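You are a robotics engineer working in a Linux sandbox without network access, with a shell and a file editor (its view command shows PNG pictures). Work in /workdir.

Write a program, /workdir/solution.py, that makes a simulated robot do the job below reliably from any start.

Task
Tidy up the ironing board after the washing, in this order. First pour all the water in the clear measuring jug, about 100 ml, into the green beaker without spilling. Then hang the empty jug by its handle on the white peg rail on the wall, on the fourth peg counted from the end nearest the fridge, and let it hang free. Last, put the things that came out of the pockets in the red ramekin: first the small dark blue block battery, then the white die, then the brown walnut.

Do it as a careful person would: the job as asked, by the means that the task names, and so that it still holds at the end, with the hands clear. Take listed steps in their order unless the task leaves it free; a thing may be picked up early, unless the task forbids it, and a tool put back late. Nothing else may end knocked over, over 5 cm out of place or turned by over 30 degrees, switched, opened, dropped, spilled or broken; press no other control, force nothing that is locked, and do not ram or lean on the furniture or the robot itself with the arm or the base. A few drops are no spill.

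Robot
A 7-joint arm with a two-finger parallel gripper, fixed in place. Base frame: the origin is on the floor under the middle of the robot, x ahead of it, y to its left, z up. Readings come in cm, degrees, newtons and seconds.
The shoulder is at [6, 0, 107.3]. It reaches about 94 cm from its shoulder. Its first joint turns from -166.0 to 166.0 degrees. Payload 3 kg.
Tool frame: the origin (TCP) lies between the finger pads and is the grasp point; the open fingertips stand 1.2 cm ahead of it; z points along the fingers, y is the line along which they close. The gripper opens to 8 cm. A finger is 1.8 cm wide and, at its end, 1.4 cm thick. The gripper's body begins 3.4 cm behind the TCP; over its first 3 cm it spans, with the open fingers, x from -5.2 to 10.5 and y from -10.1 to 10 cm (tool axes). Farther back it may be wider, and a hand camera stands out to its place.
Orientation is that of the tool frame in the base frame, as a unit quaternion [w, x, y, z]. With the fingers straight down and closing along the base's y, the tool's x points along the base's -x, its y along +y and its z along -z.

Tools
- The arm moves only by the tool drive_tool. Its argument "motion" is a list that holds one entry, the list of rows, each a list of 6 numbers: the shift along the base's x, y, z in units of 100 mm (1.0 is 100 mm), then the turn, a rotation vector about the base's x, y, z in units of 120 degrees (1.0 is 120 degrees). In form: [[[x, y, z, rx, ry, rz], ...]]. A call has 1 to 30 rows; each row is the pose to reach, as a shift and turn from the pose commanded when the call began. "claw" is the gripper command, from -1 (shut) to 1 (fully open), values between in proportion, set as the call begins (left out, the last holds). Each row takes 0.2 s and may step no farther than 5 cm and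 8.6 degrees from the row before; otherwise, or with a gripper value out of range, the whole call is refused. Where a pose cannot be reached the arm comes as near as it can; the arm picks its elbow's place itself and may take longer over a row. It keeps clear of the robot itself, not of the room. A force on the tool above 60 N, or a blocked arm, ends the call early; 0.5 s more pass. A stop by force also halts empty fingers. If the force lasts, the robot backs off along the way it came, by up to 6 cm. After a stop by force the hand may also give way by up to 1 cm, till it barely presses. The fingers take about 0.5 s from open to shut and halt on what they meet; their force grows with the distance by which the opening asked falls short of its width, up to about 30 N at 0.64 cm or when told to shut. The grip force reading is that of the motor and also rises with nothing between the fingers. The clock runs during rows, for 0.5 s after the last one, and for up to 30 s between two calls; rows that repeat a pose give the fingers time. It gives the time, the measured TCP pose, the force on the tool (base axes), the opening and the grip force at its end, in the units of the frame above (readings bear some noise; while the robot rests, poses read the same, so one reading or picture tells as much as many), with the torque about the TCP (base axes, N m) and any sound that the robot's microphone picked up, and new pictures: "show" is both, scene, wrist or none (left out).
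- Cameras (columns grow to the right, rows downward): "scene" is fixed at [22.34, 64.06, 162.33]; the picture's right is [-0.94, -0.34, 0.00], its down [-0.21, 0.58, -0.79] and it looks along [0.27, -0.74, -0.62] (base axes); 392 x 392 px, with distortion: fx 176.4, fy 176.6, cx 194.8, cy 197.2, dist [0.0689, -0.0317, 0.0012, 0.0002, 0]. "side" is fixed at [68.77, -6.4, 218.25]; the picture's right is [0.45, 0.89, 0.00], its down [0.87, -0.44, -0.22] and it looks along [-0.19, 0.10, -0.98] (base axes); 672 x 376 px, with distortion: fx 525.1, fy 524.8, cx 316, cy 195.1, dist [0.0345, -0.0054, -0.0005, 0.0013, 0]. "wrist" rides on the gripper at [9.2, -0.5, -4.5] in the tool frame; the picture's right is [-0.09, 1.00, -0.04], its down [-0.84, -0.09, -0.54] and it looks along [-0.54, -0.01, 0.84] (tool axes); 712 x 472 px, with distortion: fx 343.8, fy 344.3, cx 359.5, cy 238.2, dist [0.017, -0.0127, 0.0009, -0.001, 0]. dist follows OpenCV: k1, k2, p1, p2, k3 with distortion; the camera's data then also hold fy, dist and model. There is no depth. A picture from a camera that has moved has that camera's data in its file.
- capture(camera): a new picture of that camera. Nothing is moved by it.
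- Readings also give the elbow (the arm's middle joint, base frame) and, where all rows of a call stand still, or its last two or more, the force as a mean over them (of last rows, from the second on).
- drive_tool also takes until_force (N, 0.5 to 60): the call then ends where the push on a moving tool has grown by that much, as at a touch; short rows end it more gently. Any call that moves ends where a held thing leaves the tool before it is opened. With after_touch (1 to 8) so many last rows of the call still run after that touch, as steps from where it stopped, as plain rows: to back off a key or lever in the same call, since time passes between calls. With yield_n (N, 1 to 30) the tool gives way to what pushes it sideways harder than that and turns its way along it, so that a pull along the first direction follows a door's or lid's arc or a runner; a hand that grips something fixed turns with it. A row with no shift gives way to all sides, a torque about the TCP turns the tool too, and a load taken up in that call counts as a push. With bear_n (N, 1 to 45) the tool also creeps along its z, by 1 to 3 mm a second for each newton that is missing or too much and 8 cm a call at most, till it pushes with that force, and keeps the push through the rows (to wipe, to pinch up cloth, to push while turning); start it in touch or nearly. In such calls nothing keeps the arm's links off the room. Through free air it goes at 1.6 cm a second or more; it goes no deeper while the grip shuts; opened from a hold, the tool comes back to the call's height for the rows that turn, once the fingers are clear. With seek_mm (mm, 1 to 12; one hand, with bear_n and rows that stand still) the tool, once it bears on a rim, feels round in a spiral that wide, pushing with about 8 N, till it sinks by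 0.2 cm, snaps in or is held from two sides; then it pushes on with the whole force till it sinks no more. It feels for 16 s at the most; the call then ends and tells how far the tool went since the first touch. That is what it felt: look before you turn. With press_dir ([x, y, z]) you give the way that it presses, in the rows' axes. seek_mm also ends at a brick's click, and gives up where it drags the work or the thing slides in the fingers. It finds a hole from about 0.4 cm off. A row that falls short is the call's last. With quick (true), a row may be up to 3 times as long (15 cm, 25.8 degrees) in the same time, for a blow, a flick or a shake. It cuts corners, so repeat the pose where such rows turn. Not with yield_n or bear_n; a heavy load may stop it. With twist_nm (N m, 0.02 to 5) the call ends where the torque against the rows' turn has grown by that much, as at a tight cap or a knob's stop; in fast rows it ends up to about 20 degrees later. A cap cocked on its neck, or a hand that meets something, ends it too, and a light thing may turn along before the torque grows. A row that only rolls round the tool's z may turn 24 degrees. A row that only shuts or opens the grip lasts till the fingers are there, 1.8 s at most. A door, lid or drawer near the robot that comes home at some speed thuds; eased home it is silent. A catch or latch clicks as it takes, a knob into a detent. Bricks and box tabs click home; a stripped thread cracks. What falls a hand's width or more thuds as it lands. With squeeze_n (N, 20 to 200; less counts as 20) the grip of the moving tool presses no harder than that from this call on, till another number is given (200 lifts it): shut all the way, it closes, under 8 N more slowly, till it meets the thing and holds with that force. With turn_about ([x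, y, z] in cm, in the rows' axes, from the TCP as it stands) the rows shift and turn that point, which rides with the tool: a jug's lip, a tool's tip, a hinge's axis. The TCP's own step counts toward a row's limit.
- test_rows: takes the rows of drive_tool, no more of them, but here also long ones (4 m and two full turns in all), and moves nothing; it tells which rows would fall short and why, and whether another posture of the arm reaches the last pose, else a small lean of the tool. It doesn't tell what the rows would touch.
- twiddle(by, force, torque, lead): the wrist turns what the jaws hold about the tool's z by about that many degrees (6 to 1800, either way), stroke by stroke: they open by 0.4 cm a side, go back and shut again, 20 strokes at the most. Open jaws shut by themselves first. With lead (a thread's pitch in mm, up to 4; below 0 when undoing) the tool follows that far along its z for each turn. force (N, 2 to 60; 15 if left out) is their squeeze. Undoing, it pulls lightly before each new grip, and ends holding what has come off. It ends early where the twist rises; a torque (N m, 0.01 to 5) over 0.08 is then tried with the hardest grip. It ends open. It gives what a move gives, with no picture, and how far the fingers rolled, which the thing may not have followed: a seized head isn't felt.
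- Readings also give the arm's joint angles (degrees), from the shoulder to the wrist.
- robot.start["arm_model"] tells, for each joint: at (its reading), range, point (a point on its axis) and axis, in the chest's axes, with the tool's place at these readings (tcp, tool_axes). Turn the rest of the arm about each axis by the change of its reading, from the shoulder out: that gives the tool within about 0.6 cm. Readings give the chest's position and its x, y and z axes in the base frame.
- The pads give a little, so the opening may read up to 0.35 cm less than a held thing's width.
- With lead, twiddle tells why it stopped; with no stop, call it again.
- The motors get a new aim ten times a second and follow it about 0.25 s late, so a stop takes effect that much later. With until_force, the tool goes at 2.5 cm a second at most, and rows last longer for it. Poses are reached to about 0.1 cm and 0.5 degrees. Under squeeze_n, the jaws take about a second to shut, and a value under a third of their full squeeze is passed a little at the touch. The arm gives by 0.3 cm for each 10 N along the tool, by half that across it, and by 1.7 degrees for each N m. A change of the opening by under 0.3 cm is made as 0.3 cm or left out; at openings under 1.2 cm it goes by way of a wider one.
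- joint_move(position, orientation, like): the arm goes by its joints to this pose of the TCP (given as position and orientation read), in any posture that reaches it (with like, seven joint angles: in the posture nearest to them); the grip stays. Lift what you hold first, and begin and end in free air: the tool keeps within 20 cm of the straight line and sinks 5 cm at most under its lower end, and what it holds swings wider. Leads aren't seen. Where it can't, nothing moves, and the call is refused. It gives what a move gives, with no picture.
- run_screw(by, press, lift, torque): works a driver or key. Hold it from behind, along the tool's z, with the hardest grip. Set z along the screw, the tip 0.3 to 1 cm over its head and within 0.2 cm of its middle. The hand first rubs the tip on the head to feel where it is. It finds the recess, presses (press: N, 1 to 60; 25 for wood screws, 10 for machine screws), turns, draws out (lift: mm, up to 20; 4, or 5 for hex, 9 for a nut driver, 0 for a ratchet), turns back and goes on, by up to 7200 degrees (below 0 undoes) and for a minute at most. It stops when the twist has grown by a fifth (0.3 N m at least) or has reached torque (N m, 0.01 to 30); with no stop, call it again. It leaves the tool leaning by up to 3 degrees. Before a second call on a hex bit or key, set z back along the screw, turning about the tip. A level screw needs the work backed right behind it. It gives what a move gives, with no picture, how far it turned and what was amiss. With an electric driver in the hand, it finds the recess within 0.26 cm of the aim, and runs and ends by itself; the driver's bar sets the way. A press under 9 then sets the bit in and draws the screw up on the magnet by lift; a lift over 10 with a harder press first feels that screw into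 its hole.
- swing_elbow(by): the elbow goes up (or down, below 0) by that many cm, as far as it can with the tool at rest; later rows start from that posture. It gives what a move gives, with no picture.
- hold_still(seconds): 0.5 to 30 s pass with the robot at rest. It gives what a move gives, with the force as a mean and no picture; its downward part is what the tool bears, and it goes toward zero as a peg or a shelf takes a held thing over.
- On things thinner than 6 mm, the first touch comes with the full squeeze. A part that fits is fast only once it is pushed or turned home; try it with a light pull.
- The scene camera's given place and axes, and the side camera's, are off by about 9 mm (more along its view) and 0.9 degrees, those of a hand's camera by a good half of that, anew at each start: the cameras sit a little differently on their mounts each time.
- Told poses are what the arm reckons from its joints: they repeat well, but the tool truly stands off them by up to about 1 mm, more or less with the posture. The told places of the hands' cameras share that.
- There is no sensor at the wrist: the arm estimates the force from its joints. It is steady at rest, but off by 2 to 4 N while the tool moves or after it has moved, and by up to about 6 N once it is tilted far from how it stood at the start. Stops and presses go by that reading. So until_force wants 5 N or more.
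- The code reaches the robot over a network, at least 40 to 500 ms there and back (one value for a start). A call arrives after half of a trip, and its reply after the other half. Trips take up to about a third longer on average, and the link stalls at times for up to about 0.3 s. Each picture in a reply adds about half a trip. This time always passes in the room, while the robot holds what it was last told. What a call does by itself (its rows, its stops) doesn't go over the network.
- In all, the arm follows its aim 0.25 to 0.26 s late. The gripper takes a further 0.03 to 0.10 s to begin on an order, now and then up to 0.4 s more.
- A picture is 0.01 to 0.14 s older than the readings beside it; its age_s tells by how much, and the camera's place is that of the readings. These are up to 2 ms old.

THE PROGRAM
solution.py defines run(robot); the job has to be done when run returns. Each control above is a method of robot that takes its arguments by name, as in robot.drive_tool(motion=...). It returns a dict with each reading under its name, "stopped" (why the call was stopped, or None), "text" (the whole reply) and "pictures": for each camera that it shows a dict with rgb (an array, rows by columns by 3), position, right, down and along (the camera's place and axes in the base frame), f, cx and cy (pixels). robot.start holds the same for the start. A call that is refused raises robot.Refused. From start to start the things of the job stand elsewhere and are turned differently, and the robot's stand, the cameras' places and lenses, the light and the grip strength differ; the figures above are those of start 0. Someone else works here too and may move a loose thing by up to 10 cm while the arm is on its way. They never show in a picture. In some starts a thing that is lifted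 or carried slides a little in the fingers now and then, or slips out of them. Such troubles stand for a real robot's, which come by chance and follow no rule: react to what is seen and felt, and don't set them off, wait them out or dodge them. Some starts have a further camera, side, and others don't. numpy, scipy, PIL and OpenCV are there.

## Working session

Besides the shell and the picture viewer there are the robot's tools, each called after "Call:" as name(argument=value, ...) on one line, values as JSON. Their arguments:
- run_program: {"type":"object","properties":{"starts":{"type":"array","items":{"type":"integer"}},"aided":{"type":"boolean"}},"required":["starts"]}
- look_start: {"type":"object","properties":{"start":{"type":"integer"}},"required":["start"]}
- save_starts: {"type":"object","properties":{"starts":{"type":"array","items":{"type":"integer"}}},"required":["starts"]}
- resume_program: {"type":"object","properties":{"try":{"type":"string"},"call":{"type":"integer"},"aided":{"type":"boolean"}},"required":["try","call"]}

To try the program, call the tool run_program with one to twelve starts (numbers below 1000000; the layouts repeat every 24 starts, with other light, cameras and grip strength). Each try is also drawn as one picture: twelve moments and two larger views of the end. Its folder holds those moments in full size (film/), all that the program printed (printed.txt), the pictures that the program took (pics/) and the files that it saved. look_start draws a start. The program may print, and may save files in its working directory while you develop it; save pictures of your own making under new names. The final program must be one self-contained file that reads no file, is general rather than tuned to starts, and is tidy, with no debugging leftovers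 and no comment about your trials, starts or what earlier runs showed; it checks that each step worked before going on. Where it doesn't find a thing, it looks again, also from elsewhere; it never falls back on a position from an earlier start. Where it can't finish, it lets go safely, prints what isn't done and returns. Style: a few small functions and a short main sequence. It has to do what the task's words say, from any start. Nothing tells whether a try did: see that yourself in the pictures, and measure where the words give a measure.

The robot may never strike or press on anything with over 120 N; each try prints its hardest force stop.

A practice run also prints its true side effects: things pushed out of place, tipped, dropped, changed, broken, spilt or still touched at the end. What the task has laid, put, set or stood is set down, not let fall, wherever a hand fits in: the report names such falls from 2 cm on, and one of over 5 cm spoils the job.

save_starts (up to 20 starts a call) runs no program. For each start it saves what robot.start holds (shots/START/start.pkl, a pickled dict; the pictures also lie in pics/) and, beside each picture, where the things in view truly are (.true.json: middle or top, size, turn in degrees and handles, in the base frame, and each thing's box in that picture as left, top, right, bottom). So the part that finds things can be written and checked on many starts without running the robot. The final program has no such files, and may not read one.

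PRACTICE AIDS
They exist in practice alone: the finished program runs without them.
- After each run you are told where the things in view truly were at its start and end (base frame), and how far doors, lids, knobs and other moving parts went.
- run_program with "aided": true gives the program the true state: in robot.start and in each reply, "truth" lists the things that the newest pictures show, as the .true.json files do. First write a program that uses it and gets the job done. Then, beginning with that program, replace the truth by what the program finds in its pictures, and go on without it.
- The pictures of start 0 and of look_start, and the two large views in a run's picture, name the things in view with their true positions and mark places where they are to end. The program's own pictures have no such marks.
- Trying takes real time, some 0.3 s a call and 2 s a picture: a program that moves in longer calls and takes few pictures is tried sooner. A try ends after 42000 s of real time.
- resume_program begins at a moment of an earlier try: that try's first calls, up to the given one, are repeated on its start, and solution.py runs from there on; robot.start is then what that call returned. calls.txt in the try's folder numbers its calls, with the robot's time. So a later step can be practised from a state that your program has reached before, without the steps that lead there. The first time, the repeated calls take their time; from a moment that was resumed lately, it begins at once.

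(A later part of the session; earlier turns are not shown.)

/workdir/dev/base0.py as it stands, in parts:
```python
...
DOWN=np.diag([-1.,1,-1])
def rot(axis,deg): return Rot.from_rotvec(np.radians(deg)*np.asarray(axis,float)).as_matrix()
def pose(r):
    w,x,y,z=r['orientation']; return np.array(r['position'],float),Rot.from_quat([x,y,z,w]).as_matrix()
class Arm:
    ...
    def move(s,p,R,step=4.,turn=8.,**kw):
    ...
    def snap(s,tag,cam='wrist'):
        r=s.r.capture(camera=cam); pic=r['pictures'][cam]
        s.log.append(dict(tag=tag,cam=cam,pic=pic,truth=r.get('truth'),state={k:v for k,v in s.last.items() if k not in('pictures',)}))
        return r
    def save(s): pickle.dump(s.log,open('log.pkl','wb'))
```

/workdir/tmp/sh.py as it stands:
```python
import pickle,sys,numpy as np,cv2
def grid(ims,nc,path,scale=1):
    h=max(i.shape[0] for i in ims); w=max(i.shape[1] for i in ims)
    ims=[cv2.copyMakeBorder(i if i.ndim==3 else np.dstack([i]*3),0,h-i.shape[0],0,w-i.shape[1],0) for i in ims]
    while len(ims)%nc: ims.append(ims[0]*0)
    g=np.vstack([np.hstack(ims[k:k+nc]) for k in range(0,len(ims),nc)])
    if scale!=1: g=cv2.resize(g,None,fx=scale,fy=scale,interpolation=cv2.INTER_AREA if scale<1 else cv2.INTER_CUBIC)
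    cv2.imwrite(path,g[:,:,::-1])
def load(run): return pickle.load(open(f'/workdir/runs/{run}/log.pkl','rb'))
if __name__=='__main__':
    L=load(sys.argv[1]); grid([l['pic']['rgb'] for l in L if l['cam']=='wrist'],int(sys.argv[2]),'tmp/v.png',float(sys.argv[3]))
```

View /workdir/tmp/v.png

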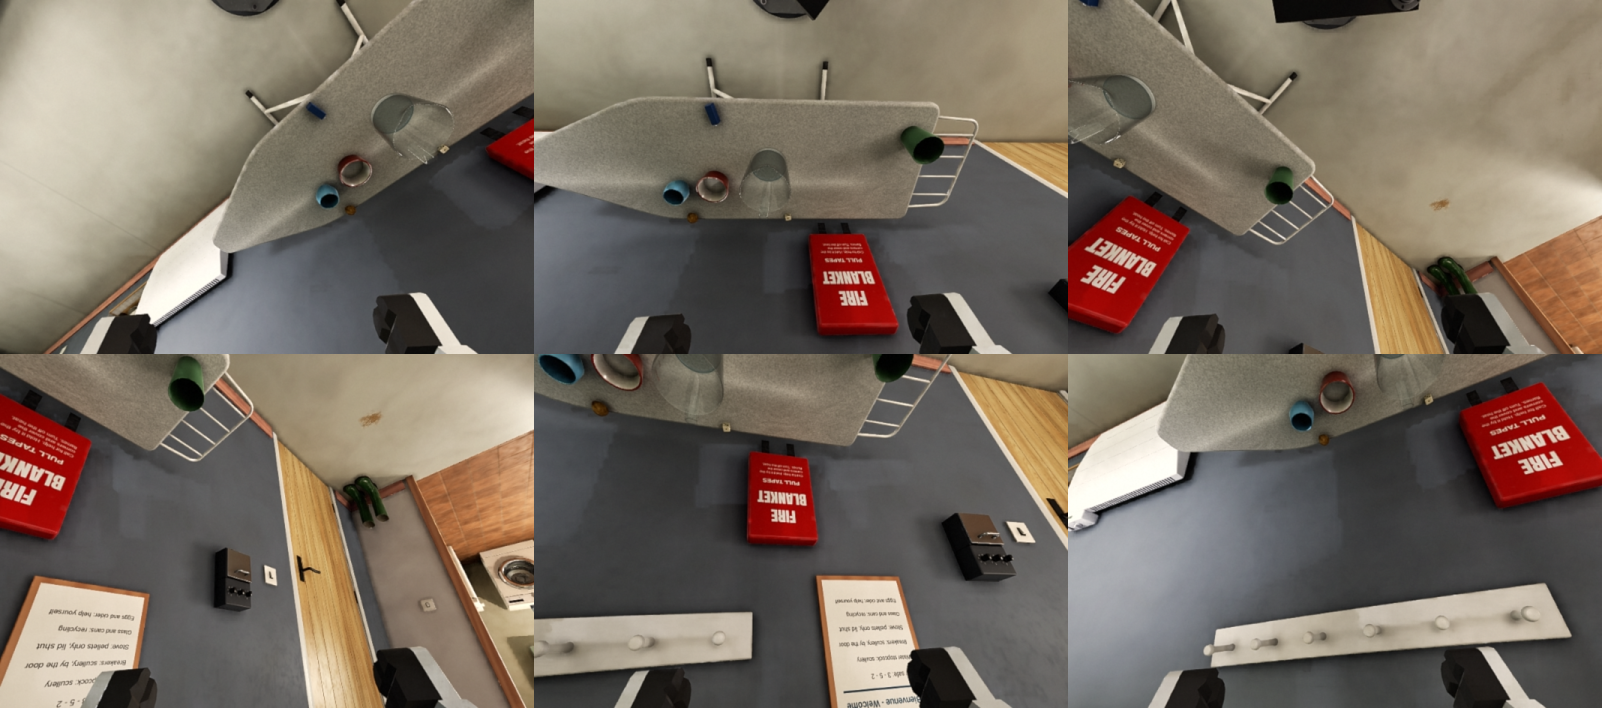

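View /workdir/runs/003_start10/film.png

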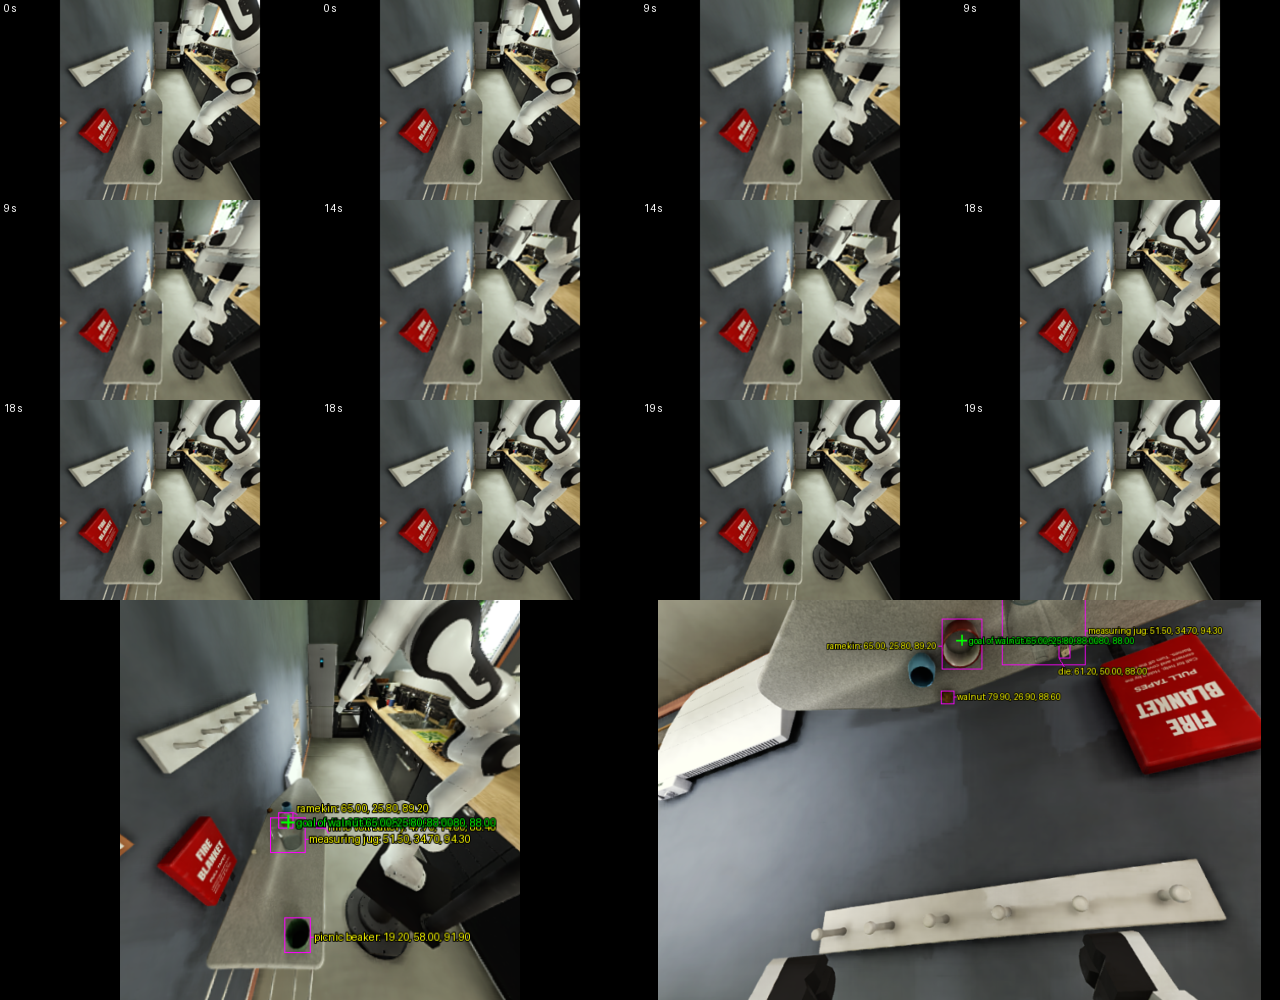

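```bash
cd /workdir; cat >> dev/base0.py <<'E'
def mount(robot):
    p,R=pose(robot.start); c=robot.start['pictures']['wrist']
    return R.T@(c['position']-p), R.T@np.array([c['right'],c['down'],c['along']]).T
def view(robot,target,dist,az,pitch):
    """camera looks along azimuth az, pitch deg from straight down"""
    t,C=mount(robot); a=C[:,2]; own=np.degrees(np.arctan2(-a[0],a[2]))
    R=rot([0,0,1],az)@rot([0,1,0],own-pitch)@DOWN
    return np.asarray(target)-dist*R@a-R@t,R
def tr(r): return {t['name']:t for t in r['truth']}
E
cat dev/base0.py > solution.py; cat >> solution.py <<'E'
def run(robot):
    a=Arm(robot); T=tr(robot.start); j=np.array(T['measuring jug']['centre'])
    for d,az,pi in [(42,45,10),(30,45,5),(22,45,5),(30,0,30),(30,45,35),(30,90,30),(28,87,60),(26,87,85),(20,87,85),(28,50,70),(35,50,30)]:
        a.move(*view(robot,j,d,az,pi)); a.snap(f'jug {d} {az} {pi}')
    k=np.array(T['ramekin']['centre'])
    for d,az,pi in [(35,30,20),(27,30,10),(25,60,45),(20,70,70)]:
        a.move(*view(robot,k,d,az,pi)); a.snap(f'ram {d} {az} {pi}')
    a.move(*view(robot,k,45,60,30))
    for tg,d,az,pi in [([50,72,140],50,70,60),([45,72,140],35,80,50),([45,72,140],32,45,85),([45,72,140],32,80,85),([45,72,140],32,110,70)]:
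        a.move(*view(robot,tg,d,az,pi)); a.snap(f'rail {d} {az} {pi}')
    a.move([45,10,150],DOWN)
    for az in (0,-45,-90):
        a.move([40,-18,140],rot([0,0,1],az)@DOWN); a.snap('hand','scene')
    a.save()
E
```

```text
(no output)
```

Call:
run_program(starts=[8], aided=true)

```text
start 8: the program ran to its end; ended at 61 s after 48 calls; force stops 0; side effects: none; picture: runs/004_start8/film.png
truly, at the start (base frame, cm): measuring jug middle [49.2, 42.6, 95.8], turned -3.0 degrees; picnic beaker middle [31.4, 37.9, 93.3], turned -107.0 degrees; nine volt battery middle [69.0, 54.1, 89.9], turned -168.0 degrees; ramekin middle [65.6, 36.0, 90.7], turned -95.0 degrees; die middle [50.2, 58.0, 89.5], turned -67.0 degrees; walnut middle [60.6, 47.6, 90.1], turned 132.0 degrees
truly, at the end (base frame, cm): measuring jug middle [49.2, 42.6, 95.8], turned -3.0 degrees; picnic beaker middle [31.4, 37.9, 93.3], turned -107.0 degrees; nine volt battery middle [69.0, 54.1, 89.9], turned -168.0 degrees; ramekin middle [65.6, 36.0, 90.7], turned -95.0 degrees; die middle [50.2, 58.0, 89.5], turned -67.0 degrees; walnut middle [60.6, 47.6, 90.1], turned 132.0 degrees
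```

```bash
cd /workdir; python3 -c "
import sys; sys.path.insert(0,'tmp')
from sh import *
L=load('004_start8')
for i,l in enumerate(L): print(i,l['tag'],l['state']['joint angles'])
grid([L[i]['pic']['rgb'] for i in (0,1,3,4,5,7)],3,'tmp/v.png',.9)
grid([L[i]['pic']['rgb'] for i in (12,13,17,18,21,23)],3,'tmp/v2.png',.9)
"
```

```text
0 jug 42 45 10 [44.6, 32.8, 7.6, 28.1, -1.1, 138.0, 13.6]
1 jug 30 45 5 [44.9, 42.1, 5.5, 26.6, -1.2, 134.7, 7.8]
2 jug 22 45 5 [42.9, 45.7, 6.7, 44.7, -3.7, 117.4, 3.1]
3 jug 30 0 30 [45.1, 5.1, 4.6, 97.5, 1.6, 79.0, 49.2]
4 jug 30 45 35 [43.2, -6.9, 3.7, 113.8, 0.1, 70.7, 1.7]
5 jug 30 90 30 [41.7, -0.9, 0.9, 105.0, -1.6, 77.7, -47.0]
6 jug 28 87 60 [40.1, -17.0, -9.3, 137.7, 27.6, 46.5, -73.1]
7 jug 26 87 85 [50.7, -13.7, -27.2, 147.1, 70.1, 42.7, -117.9]
8 jug 20 87 85 [54.4, -7.1, -23.6, 141.7, 77.5, 39.8, -118.5]
9 jug 28 50 70 [31.7, -30.4, 19.1, 160.5, 40.2, 13.5, -34.8]
10 jug 35 50 30 [11.7, -6.5, 33.0, 103.8, 3.0, 84.3, -5.9]
11 ram 35 30 20 [17.1, 34.3, 27.0, 56.1, -12.3, 104.9, 9.6]
12 ram 27 30 10 [26.2, 53.1, 23.2, 26.1, -16.6, 119.0, 7.2]
13 ram 25 60 45 [-13.5, 11.1, 43.5, 113.1, -1.5, 48.0, -30.3]
14 ram 20 70 70 [-30.1, 17.5, 57.3, 126.2, 34.8, 21.2, -77.8]
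15 rail 50 70 60 [19.2, 22.6, 54.0, 24.4, -21.7, 122.1, -12.8]
16 rail 35 80 50 [18.7, 22.2, 53.9, 25.3, -21.0, 121.6, -12.7]
17 rail 32 45 85 [-14.2, -29.1, 64.6, 87.5, 17.5, 52.3, 11.6]
18 rail 32 80 85 [8.8, -12.3, 35.8, 89.1, 39.4, 58.6, -40.8]
19 rail 32 110 70 [21.4, 23.6, 40.4, 38.6, 12.1, 88.3, -39.3]
20 hand [-22.7, -20.9, -3.7, 90.6, -1.1, 110.3, -26.9]
21 hand [-29.8, -21.0, 1.4, 91.0, 0.2, 110.0, 16.7]
22 hand [-39.5, -21.1, 8.0, 90.5, 3.0, 110.4, 59.1]Traceback (most recent call last):
  File "<string>", line 7, in <module>
    grid([L[i]['pic']['rgb'] for i in (12,13,17,18,21,23)],3,'tmp/v2.png',.9)
          ~^^^
IndexError: list index out of range
```

View /workdir/tmp/v.png

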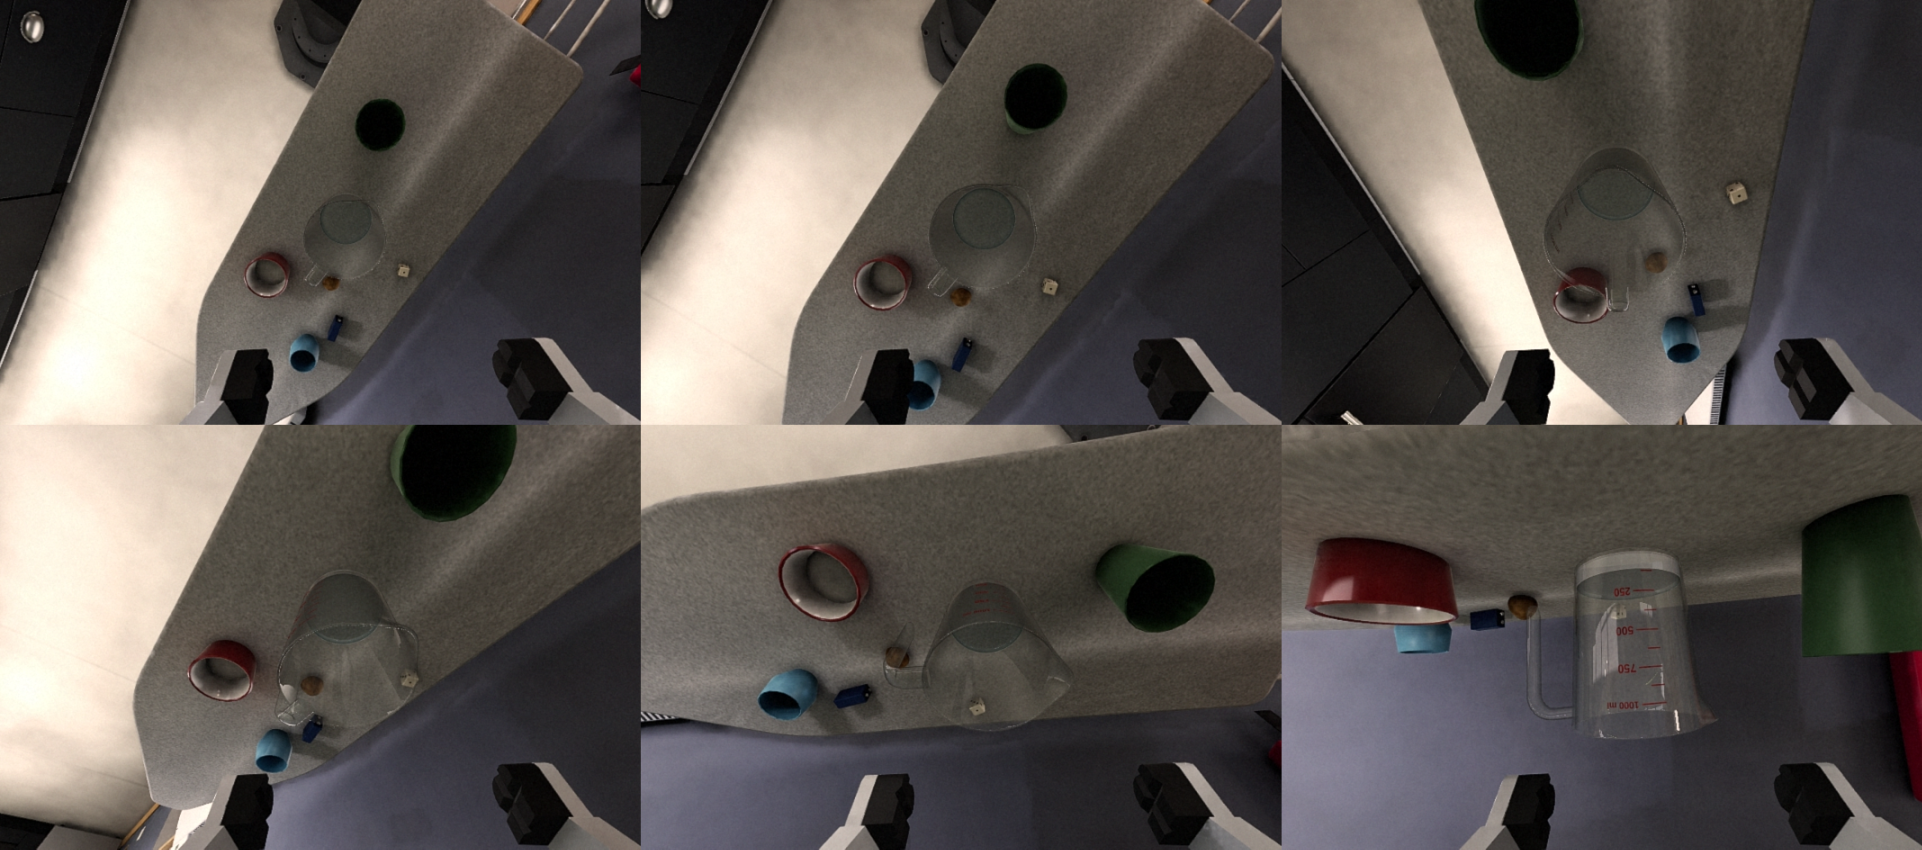

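View /workdir/tmp/v2.png

```text
The path /workdir/tmp/v2.png does not exist. Please provide a valid path.
```

```bash
cd /workdir; cat > tmp/cam.py <<'E'
import numpy as np,cv2
class Cam:
    def __init__(s,pic):
        s.rgb=pic['rgb']; s.p=np.array(pic['position'],float); s.R=np.array([pic['right'],pic['down'],pic['along']],float).T
        s.K=np.array([[pic['f'],0,pic['cx']],[0,pic.get('fy',pic['f']),pic['cy']],[0,0,1.]]); s.d=np.array(pic.get('dist',np.zeros(5)),float)
    def proj(s,P):
        Q=(np.asarray(P,float)-s.p)@s.R; z=np.maximum(Q[...,2],1e-3); x=np.clip(Q[...,0]/z,-1.8,1.8); y=np.clip(Q[...,1]/z,-1.5,1.5)
        k1,k2,p1,p2,k3=s.d; r=np.minimum(x*x+y*y,2.8); g=1+k1*r+k2*r*r
        return np.stack([s.K[0,0]*(x*g+2*p1*x*y+p2*(r+2*x*x))+s.K[0,2],s.K[1,1]*(y*g+p1*(r+2*y*y)+2*p2*x*y)+s.K[1,2]],-1)
    def ray(s,uv):
        n=cv2.undistortPoints(np.asarray(uv,float).reshape(-1,1,2),s.K,s.d).reshape(-1,2); d=np.c_[n,np.ones(len(n))]@s.R.T
        return d/np.linalg.norm(d,axis=1)[:,None]
    def warp(s,P,im=None):
        uv=s.proj(P).astype(np.float32); return cv2.remap(s.rgb if im is None else im,uv[...,0],uv[...,1],cv2.INTER_CUBIC)
def plane(o,a,b,ra,rb,res):
    A,B=np.meshgrid(np.arange(*ra,res),np.arange(*rb,res)); return np.asarray(o)+A[...,None]*np.asarray(a)+B[...,None]*np.asarray(b)
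def gridl(im,ra,rb,res):
    im=im.copy()
    for x in range(int(np.ceil(ra[0])),int(ra[1])+1):
        for y in range(int(np.ceil(rb[0])),int(rb[1])+1):
            cv2.circle(im,(int(round((x-ra[0])/res)),int(round((y-rb[0])/res))),1,(255,255,0) if x%5 and y%5 else (0,255,255),-1)
        cv2.putText(im,str(x),(int((x-ra[0])/res)-5,12),0,.4,(255,255,0))
    for y in range(int(np.ceil(rb[0])),int(rb[1])+1): cv2.putText(im,str(y),(0,int((y-rb[0])/res)+4),0,.4,(255,255,0))
    return im
def tri(cams,uvs):
    A=np.zeros((3,3));b=np.zeros(3)
    for c,u in zip(cams,uvs):
        d=c.ray(u)[0]; M=np.eye(3)-np.outer(d,d); A+=M; b+=M@c.p
    return np.linalg.solve(A,b)
E
python3 -c "
import sys; sys.path.insert(0,'tmp')
from sh import *
from cam import *
L=load('004_start8')
grid([L[i]['pic']['rgb'] for i in (13,17,19)]+[cv2.resize(L[i]['pic']['rgb'],None,fx=1.2,fy=1.2) for i in (20,21,22)],3,'tmp/v2.png',.9)
y=np.radians(-3);e=np.array([np.cos(y),np.sin(y),0])
o=np.array([49.2,42.6,88.6])
ims=[gridl(cv2.convertScaleAbs(Cam(L[i]['pic']).warp(plane(o,e,[0,0,-1],(-10,10),(-17,2),.025)),alpha=1.8),(-10,10),(-17,2),.025) for i in (7,8)]
print([Cam(L[i]['pic']).p-o for i in (7,8)])
grid(ims,2,'tmp/v.png')
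"
```

```text
[array([ -2.9 , -25.64,   9.4 ]), array([ -2.26, -19.83,   8.91])]
```

View /workdir/tmp/v.png

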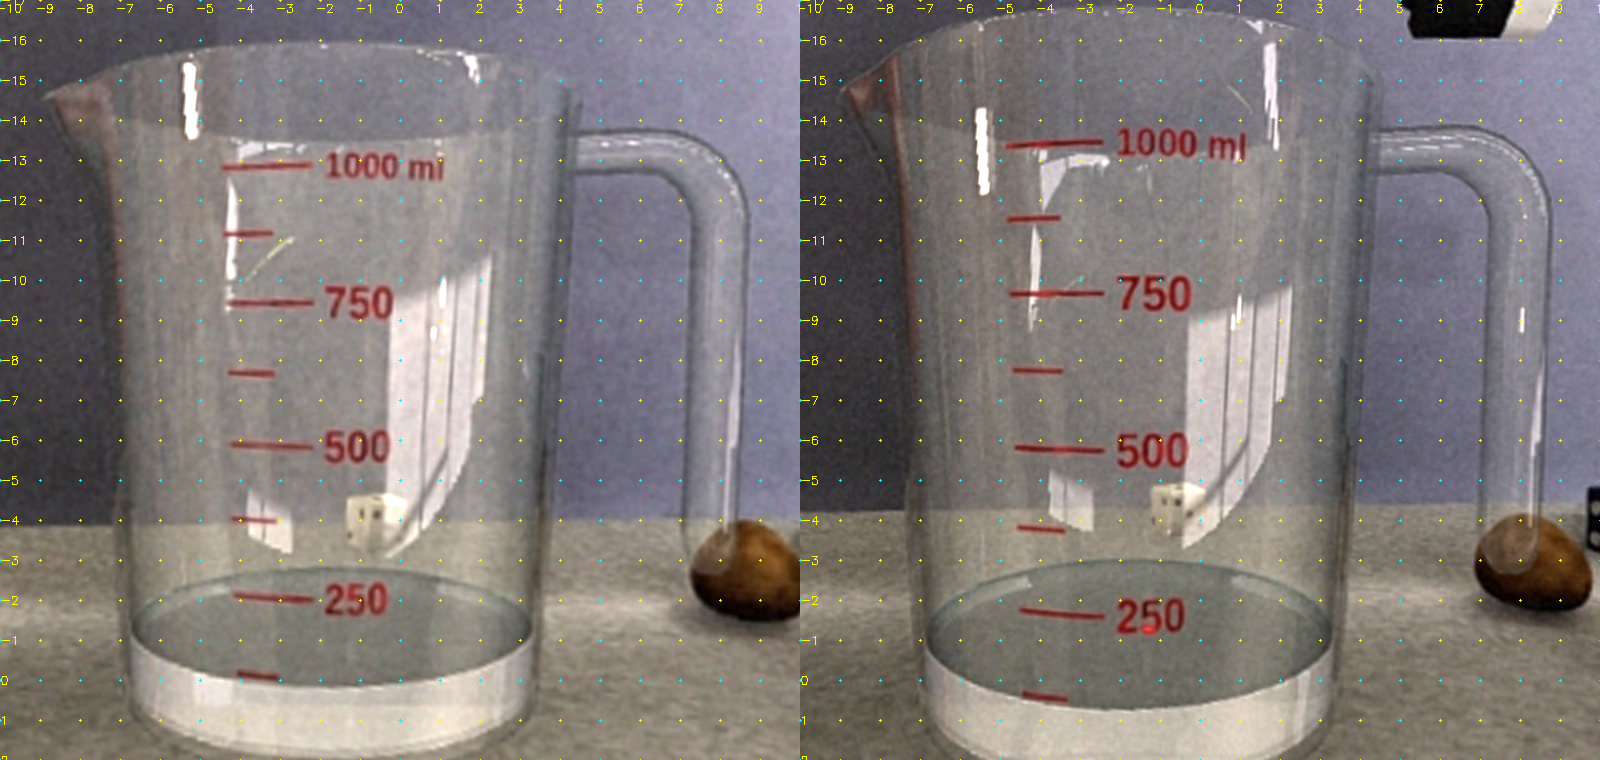

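View /workdir/tmp/v2.png

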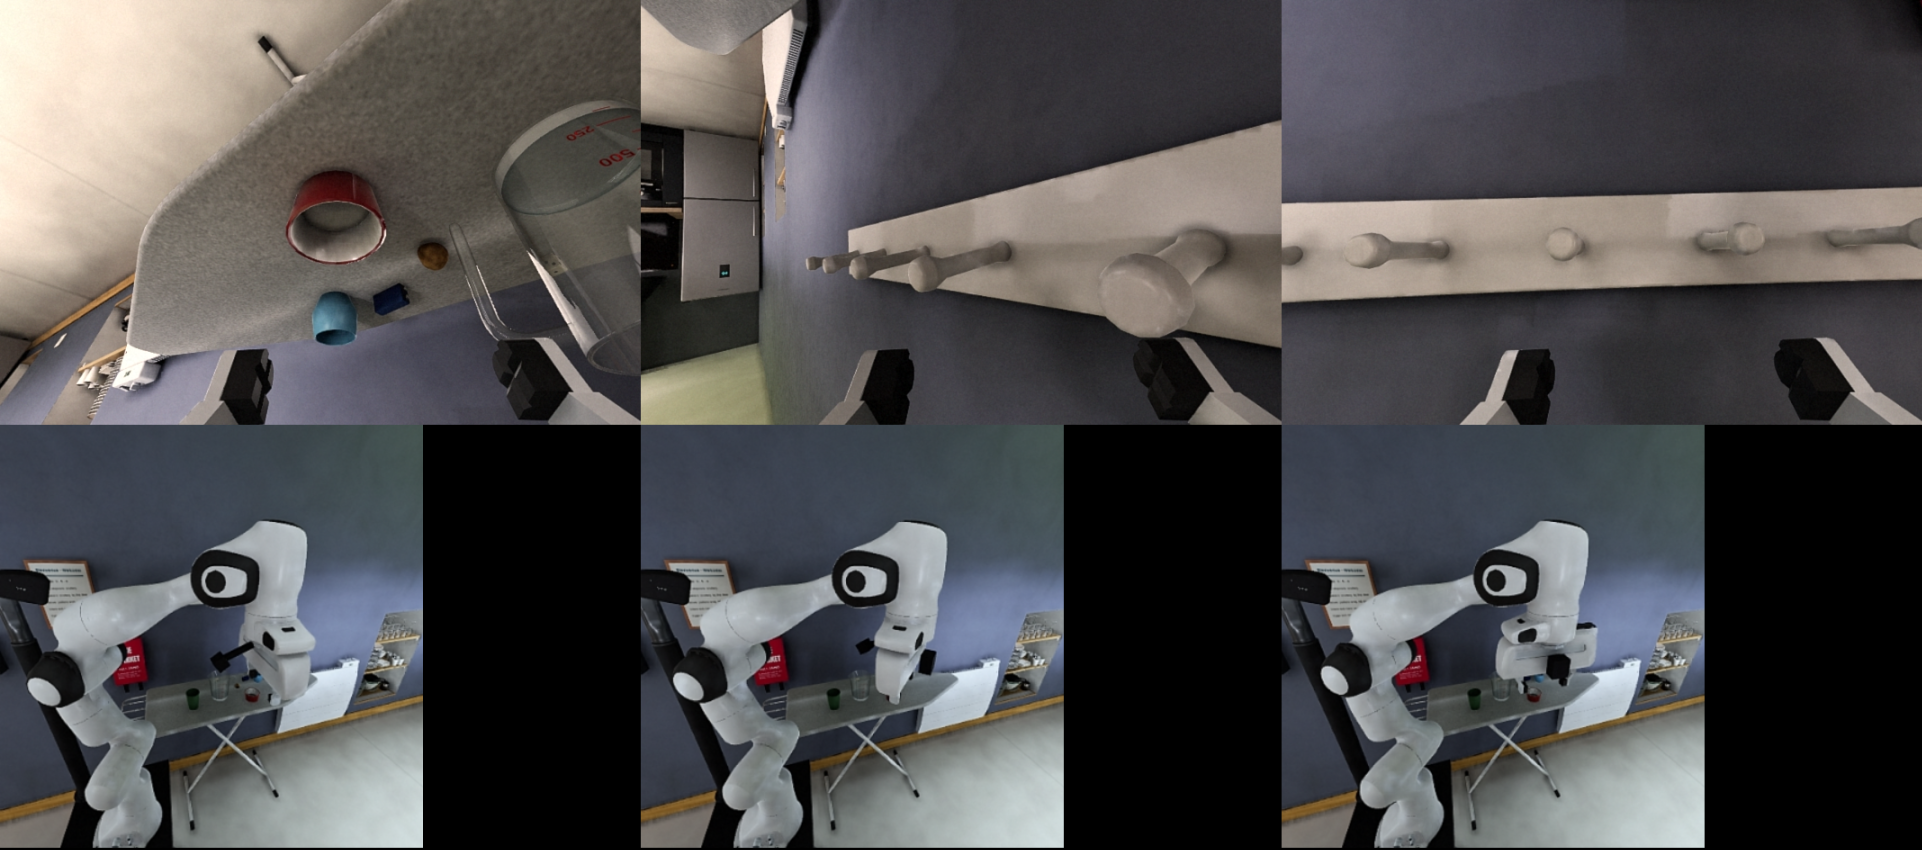

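```bash
cd /workdir
cat > tmp/cal.py <<'E'
import sys; sys.path.insert(0,'tmp')
from sh import *
from cam import *
from scipy.optimize import least_squares
from scipy.spatial.transform import Rotation as Rot
import itertools,time
def calibrate(cams,verbose=False):
    sift=cv2.SIFT_create(1500,contrastThreshold=0.015,enable_precise_upscale=True); F=[]
    for c in cams:
        k,d=sift.detectAndCompute(cv2.cvtColor(c.rgb,cv2.COLOR_RGB2GRAY),None)
        F.append((c.ray([q.pt for q in k])@c.R,d,np.array([q.size for q in k])))
    I,J,A,B,W=[],[],[],[],[]
    for i,j in itertools.combinations(range(len(cams)),2):
        if np.linalg.norm(cams[i].p-cams[j].p)<5: continue
        for m,n in cv2.BFMatcher().knnMatch(F[i][1],F[j][1],k=2):
            a,b=F[i][0][m.queryIdx],F[j][0][m.trainIdx]
            if m.distance<.75*n.distance and np.linalg.norm(a-b)>.01:
                I.append(i);J.append(j);A.append(a);B.append(b);W.append(1/(1+(F[i][2][m.queryIdx]+F[j][2][m.trainIdx])/12))
    I,J,A,B,W=map(np.array,(I,J,A,B,W)); P=np.array([c.p for c in cams]); R=np.array([c.R for c in cams])
    def res(x):
        Rr=R@Rot.from_rotvec(np.radians(x[3:])).as_matrix(); Pp=P+R@x[:3]
        a=np.einsum('nij,nj->ni',Rr[I],A); b=np.einsum('nij,nj->ni',Rr[J],B); t=Pp[J]-Pp[I]
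        ta,tb=np.cross(t,a),np.cross(t,b)
        return W*320*(ta*b).sum(1)/np.sqrt((ta**2).sum(1)+(tb**2).sum(1))
    x=np.zeros(6)
    for s in (3,1,.3):
        r=least_squares(lambda x:np.r_[res(x),x*.2],x,loss='cauchy',f_scale=s); x=r.x
    e=res(x); inl=abs(e)<1
    if verbose: print(x.round(2),inl.sum(),len(e),e[inl].std().round(2),(np.sqrt(np.diag(np.linalg.inv(r.jac.T@r.jac)))*.3).round(3))
    return x
def fix(c,x):
    c.p=c.p+c.R@x[:3]; c.R=c.R@Rot.from_rotvec(np.radians(x[3:])).as_matrix(); return c
if __name__=='__main__':
    L=load('004_start8'); C=[Cam(l['pic']) for l in L if l['cam']=='wrist']
    t=time.time(); x=calibrate(C,1); print(time.time()-t); np.save('tmp/x8.npy',x)
    calibrate(C[::2],1); calibrate(C[1::2],1);calibrate(C[:6],1)
    for i in (8,0,1,2,3): calibrate([Cam(l['pic']) for l in load(f'003_start{i}') if l['cam']=='wrist'],1)
E
python3 tmp/cal.py
```

```text
[-0.36 -0.06  0.2  -0.3   0.23 -0.19] 1708 6291 0.29 [0.012 0.016 0.013 0.022 0.019 0.02 ]
2.6450138092041016
[-0.4  -0.07  0.17 -0.36  0.24 -0.19] 437 1572 0.29 [0.037 0.04  0.033 0.045 0.042 0.045]
[-0.35  0.02  0.19 -0.2   0.2  -0.2 ] 331 1450 0.29 [0.023 0.031 0.029 0.042 0.036 0.042]
[-0.36 -0.04  0.2  -0.31  0.2  -0.1 ] 402 777 0.22 [0.038 0.039 0.067 0.056 0.053 0.1  ]
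[ 0.4  -2.28 -0.27 -0.61 -0.22 -0.31] 223 682 0.42 [0.048 0.033 0.034 0.149 0.078 0.082]
[ 0.43  0.05  0.42 -0.02 -0.19  0.61] 544 898 0.19 [0.083 0.094 0.028 0.071 0.039 0.038]
[ 0.98 -2.38  0.29 -0.71 -0.55 -0.72] 189 643 0.42 [0.067 0.033 0.033 0.162 0.12  0.1  ]
[ 0.18 -7.01 -0.93 -2.68 -0.47 -0.47] 167 530 0.5 [0.048 0.059 0.084 0.245 0.112 0.1  ]
[ 1.18 -0.44  0.62 -0.5  -0.48 -0.12] 206 660 0.34 [0.079 0.064 0.075 0.141 0.069 0.06 ]
```

```bash
cd /workdir; python3 - <<'E'
s=open('tmp/cal.py').read()
s=s.replace("    def res(x):","""    a=np.einsum('nij,nj->ni',R[I],A); b=np.einsum('nij,nj->ni',R[J],B); t=P[J]-P[I]; n=np.cross(a,b)
    da=(np.cross(t,b)*n).sum(1)/(n*n).sum(1); db=(np.cross(t,a)*n).sum(1)/(n*n).sum(1); X=P[I]+da[:,None]*a
    gap=np.linalg.norm(X-P[J]-db[:,None]*b,axis=1)
    ok=(da>18)&(db>18)&(gap<1.5+.025*da)&(np.hypot(X[:,0]-6,X[:,1])>18)
    I,J,A,B,W=I[ok],J[ok],A[ok],B[ok],W[ok]
    def res(x):""")
s=s.replace("    return x\n","""    if verbose==2:
        for i,j in sorted(set(zip(I,J))):
            m=(I==i)&(J==j)
            if m.sum()>15: print('   ',i,j,m.sum(),np.median(e[m]).round(2),np.median(abs(e[m])).round(2),np.median(X[ok][m],0).round())
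    return x
""",1)
s=s.replace("for i in (8,0,1,2,3): calibrate([Cam(l['pic']) for l in load(f'003_start{i}') if l['cam']=='wrist'],1)","for i in (8,0,1,2,3): calibrate([Cam(l['pic']) for l in load(f'003_start{i}') if l['cam']=='wrist'],1+(i==8))")
open('tmp/cal.py','w').write(s)
E
python3 tmp/cal.py
```

```text
[-0.37 -0.07  0.2  -0.32  0.23 -0.19] 1598 1967 0.28 [0.014 0.017 0.014 0.022 0.021 0.021]
3.170534372329712
[-0.4  -0.07  0.17 -0.37  0.25 -0.21] 415 509 0.29 [0.039 0.041 0.036 0.046 0.046 0.047]
[-0.36 -0.07  0.2  -0.3   0.2  -0.17] 313 393 0.28 [0.027 0.042 0.03  0.053 0.039 0.042]
[-0.36 -0.04  0.21 -0.3   0.19 -0.09] 397 455 0.22 [0.038 0.039 0.067 0.057 0.053 0.1  ]
[-0.03  0.26  0.14 -0.39  0.03 -0.17] 217 267 0.34 [0.127 0.278 0.09  0.157 0.076 0.072]
    0 1 26 -0.01 0.35 [77. 37. 70.]
    0 4 20 -0.14 0.22 [76. 56. 89.]
    0 5 34 0.13 0.26 [118.  54.  78.]
    1 2 39 -0.02 0.2 [10. 55. 90.]
    1 4 39 -0.02 0.15 [71. 54. 88.]
    1 5 20 0.03 0.33 [76. 48. 89.]
    2 4 16 0.0 0.14 [70. 55. 91.]
    4 5 28 -0.05 0.28 [148.  67.  82.]
[ 0.43  0.03  0.42 -0.   -0.19  0.61] 540 621 0.18 [0.084 0.093 0.028 0.071 0.04  0.039]
[ 0.04  0.37  1.12  0.    0.01 -0.51] 178 218 0.31 [0.115 0.364 0.161 0.155 0.091 0.071]
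[ 0.03 -0.46  0.22 -1.03 -0.3  -0.13] 198 243 0.28 [0.085 0.305 0.082 0.155 0.086 0.059]
[ 0.72 -0.51  0.49 -0.15 -0.39  0.04] 199 263 0.31 [0.148 0.181 0.081 0.162 0.07  0.074]
```

```bash
cd /workdir; cat > tmp/t1.py <<'E'
import sys; sys.path.insert(0,'tmp')
from cal import *
np.set_printoptions(precision=2,suppress=True)
L=load('004_start8'); x=np.load('tmp/x8.npy'); C=[fix(Cam(l['pic']),x) for l in L if l['cam']=='wrist']
for i in range(15,20): print(i,C[i].p)
ims=[]
for i in (15,17,18,19):
    im=C[i].rgb.copy()
    for u in range(0,712,50):
        for v in range(0,472,50): cv2.circle(im,(u,v),1,(0,255,0),-1)
    ims.append(im)
grid(ims,2,'tmp/v.png')
E
python3 tmp/t1.py
```

```text
15 [ 39.38  26.93 152.3 ]
16 [ 39.33  27.13 152.28]
17 [ 21.51  50.72 142.59]
18 [ 37.96  41.11 142.63]
19 [ 46.95  41.93 147.18]
```

View /workdir/tmp/v.png

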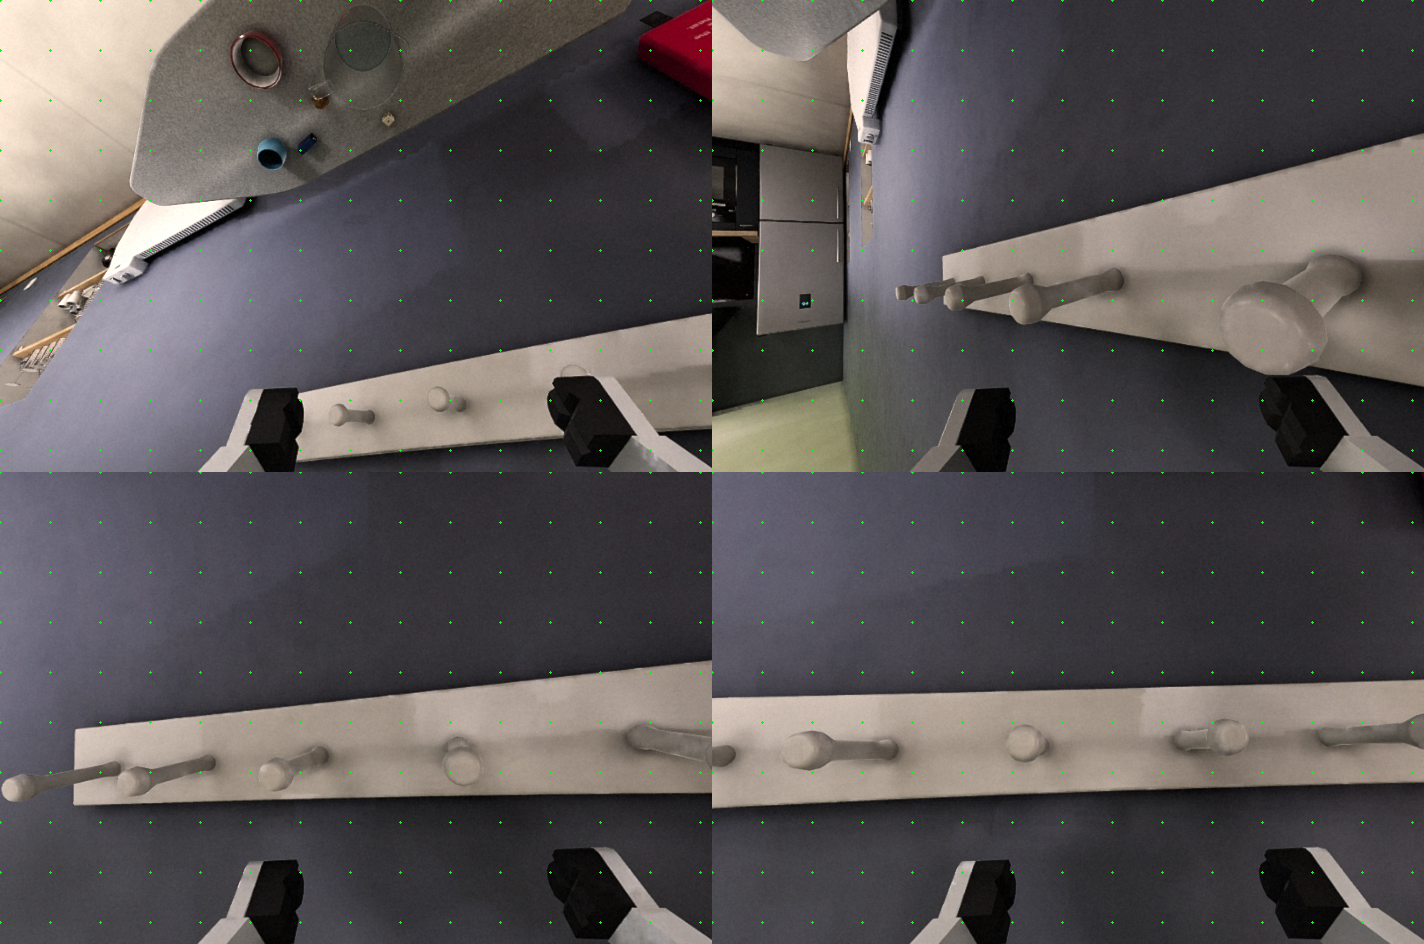

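```bash
cd /workdir; cat > tmp/t1.py <<'E'
import sys; sys.path.insert(0,'tmp')
from cal import *
np.set_printoptions(precision=2,suppress=True)
L=load('004_start8'); x=np.load('tmp/x8.npy'); C=[fix(Cam(l['pic']),x) for l in L if l['cam']=='wrist']
k1=tri([C[17],C[18]],[(192,292),(17,315)]);k3=tri([C[15],C[17],C[18],C[19]],[(440,398),(243,296),(275,302),(96,278)])
k4=tri([C[17],C[18],C[19]],[(314,304),(462,294),(313,271)])
k2=tri([C[15],C[17],C[18]],[(339,414),(210,293),(133,309)])
k5=tri([C[17],C[19]],[(563,326),(517,264)])
b4=tri([C[17],C[18],C[19]],[(403,279),(459,279),(324,272)])
c1=tri([C[17],C[18]],[(231,256),(76,258)]);c2=tri([C[17],C[18]],[(232,304),(74,332)])
print(k1,k2,k3,k4,k5,b4,c1,c2)
u=k2-k5;u[2]=0;u/=np.linalg.norm(u);n=np.cross([0,0,1],u);print(np.degrees(np.arctan2(u[1],u[0])))
M=np.array([u,n,[0,0,1]])
for p in(k1,k2,k3,k5,b4,c1,c2): print(M@(p-k4))
ims=[]
for i,k in((19,k3),(17,k4),(18,k1)):
    ims.append(gridl(cv2.convertScaleAbs(C[i].warp(plane(k,n,[0,0,-1],(-3,13),(-4,6),.03)),alpha=1.4),(-3,13),(-4,6),.03))
grid(ims,3,'tmp/v.png')
o=k4.copy();o[2]=88.6
ims=[C[i].warp(plane(o,u,-n,(-70,90),(-15,55),.2)) for i in (0,10)]
for im in ims:
  for a in range(0,800,50):
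    for b in range(25,350,50): cv2.circle(im,(a,b),2 if (a,b)!=(350,75) else 5,(255,255,0),-1)
grid(ims,2,'tmp/v2.png')
E
python3 tmp/t1.py
```

```text
[ 75.73  61.49 144.42] [ 61.79  60.55 144.36] [ 51.4   58.47 144.7 ] [ 42.8   61.69 144.67] [ 29.02  72.21 144.71] [ 42.54  71.31 143.67] [ 80.31  68.74 138.7 ] [ 80.27  68.67 147.4 ]
-19.58741949110827
[31.09 10.86 -0.25]
[18.27  5.3  -0.32]
[ 9.18 -0.14  0.03]
[-16.5    5.3    0.04]
[-3.47  8.99 -1.  ]
[32.98 19.22 -5.97]
[32.97 19.14  2.73]
```

View /workdir/tmp/v.png

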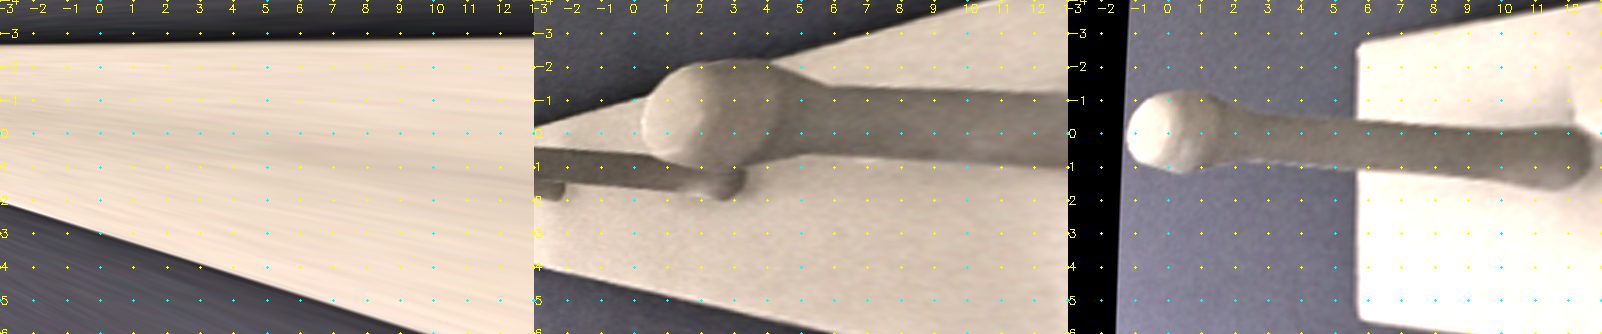

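View /workdir/tmp/v2.png

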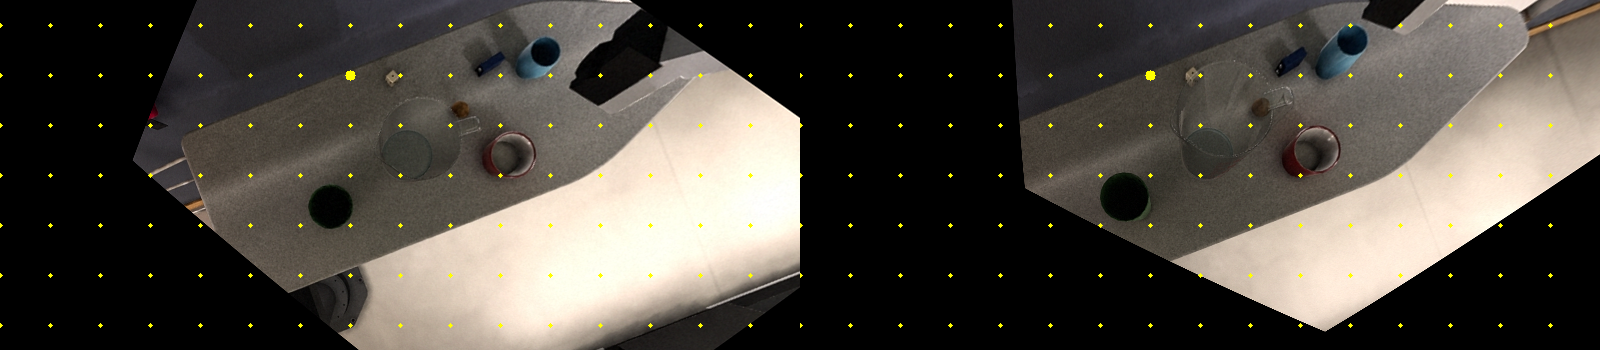

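```bash
cd /workdir; cat > tmp/t1.py <<'E'
import sys; sys.path.insert(0,'tmp')
from cal import *
np.set_printoptions(precision=2,suppress=True)
L=load('004_start8'); x=np.load('tmp/x8.npy'); C=[fix(Cam(l['pic']),x) for l in L if l['cam']=='wrist']
K=[tri([C[17],C[18]],p) for p in [[(192,292),(17,315)],[(210,293),(133,309)],[(243,296),(275,302)],[(314,304),(462,294)]]]
for k in K: print(k,C[15].proj(k),C[19].proj(k))
k3=tri([C[17],C[18],C[19]],[(243,296),(275,302),(96,278)]);k4=tri([C[17],C[18],C[19]],[(314,304),(462,294),(313,271)]);print(k3,k4)
b4=tri([C[17],C[18]],[(403,279),(459,279)])
c1=tri([C[17],C[18]],[(231,256),(76,258)]);c2=tri([C[17],C[18]],[(232,304),(74,332)])
k4=K[3]
u=K[0]-K[3];u[2]=0;u/=np.linalg.norm(u);n=np.cross([0,0,1],u);print(np.degrees(np.arctan2(u[1],u[0])))
M=np.array([u,n,[0,0,1]])
for p in(*K,b4,c1,c2): print(M@(p-k4))
ims=[]
for i,k in((17,K[2]),(17,k4),(18,K[1])):
    ims.append(gridl(cv2.convertScaleAbs(C[i].warp(plane(k,n,[0,0,-1],(-3,13),(-4,6),.03)),alpha=1.4),(-3,13),(-4,6),.03))
o=k4.copy();o[2]=88.6
im=C[0].warp(plane(o,u,-n,(-50,80),(-15,45),.25))
for a in range(0,800,40):
    for b in range(20,350,40): cv2.circle(im,(a,b),1 if (a,b)!=(200,60) else 4,(255,255,0),-1)
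grid(ims+[im],2,'tmp/v.png')
E
python3 tmp/t1.py
```

```text
[ 75.73  61.49 144.42] [255.32 429.3 ] [-174.91  289.31]
[ 62.11  60.66 144.35] [336.52 413.84] [ 92.98 276.49]
[ 49.42  60.18 144.35] [437.54 397.19] [312.28 268.84]
[ 36.98  59.91 144.44] [574.6  377.87] [515.48 264.13]
[ 55.26  61.02 144.74] [ 42.8   61.69 144.67]
2.3341421281073966
[38.78 -0.   -0.01]
[25.14 -0.28 -0.09]
[12.44 -0.24 -0.08]
[0. 0. 0.]
[ 0.04  7.43 -0.71]
[43.65  7.05 -5.73]
[43.61  6.98  2.96]
```

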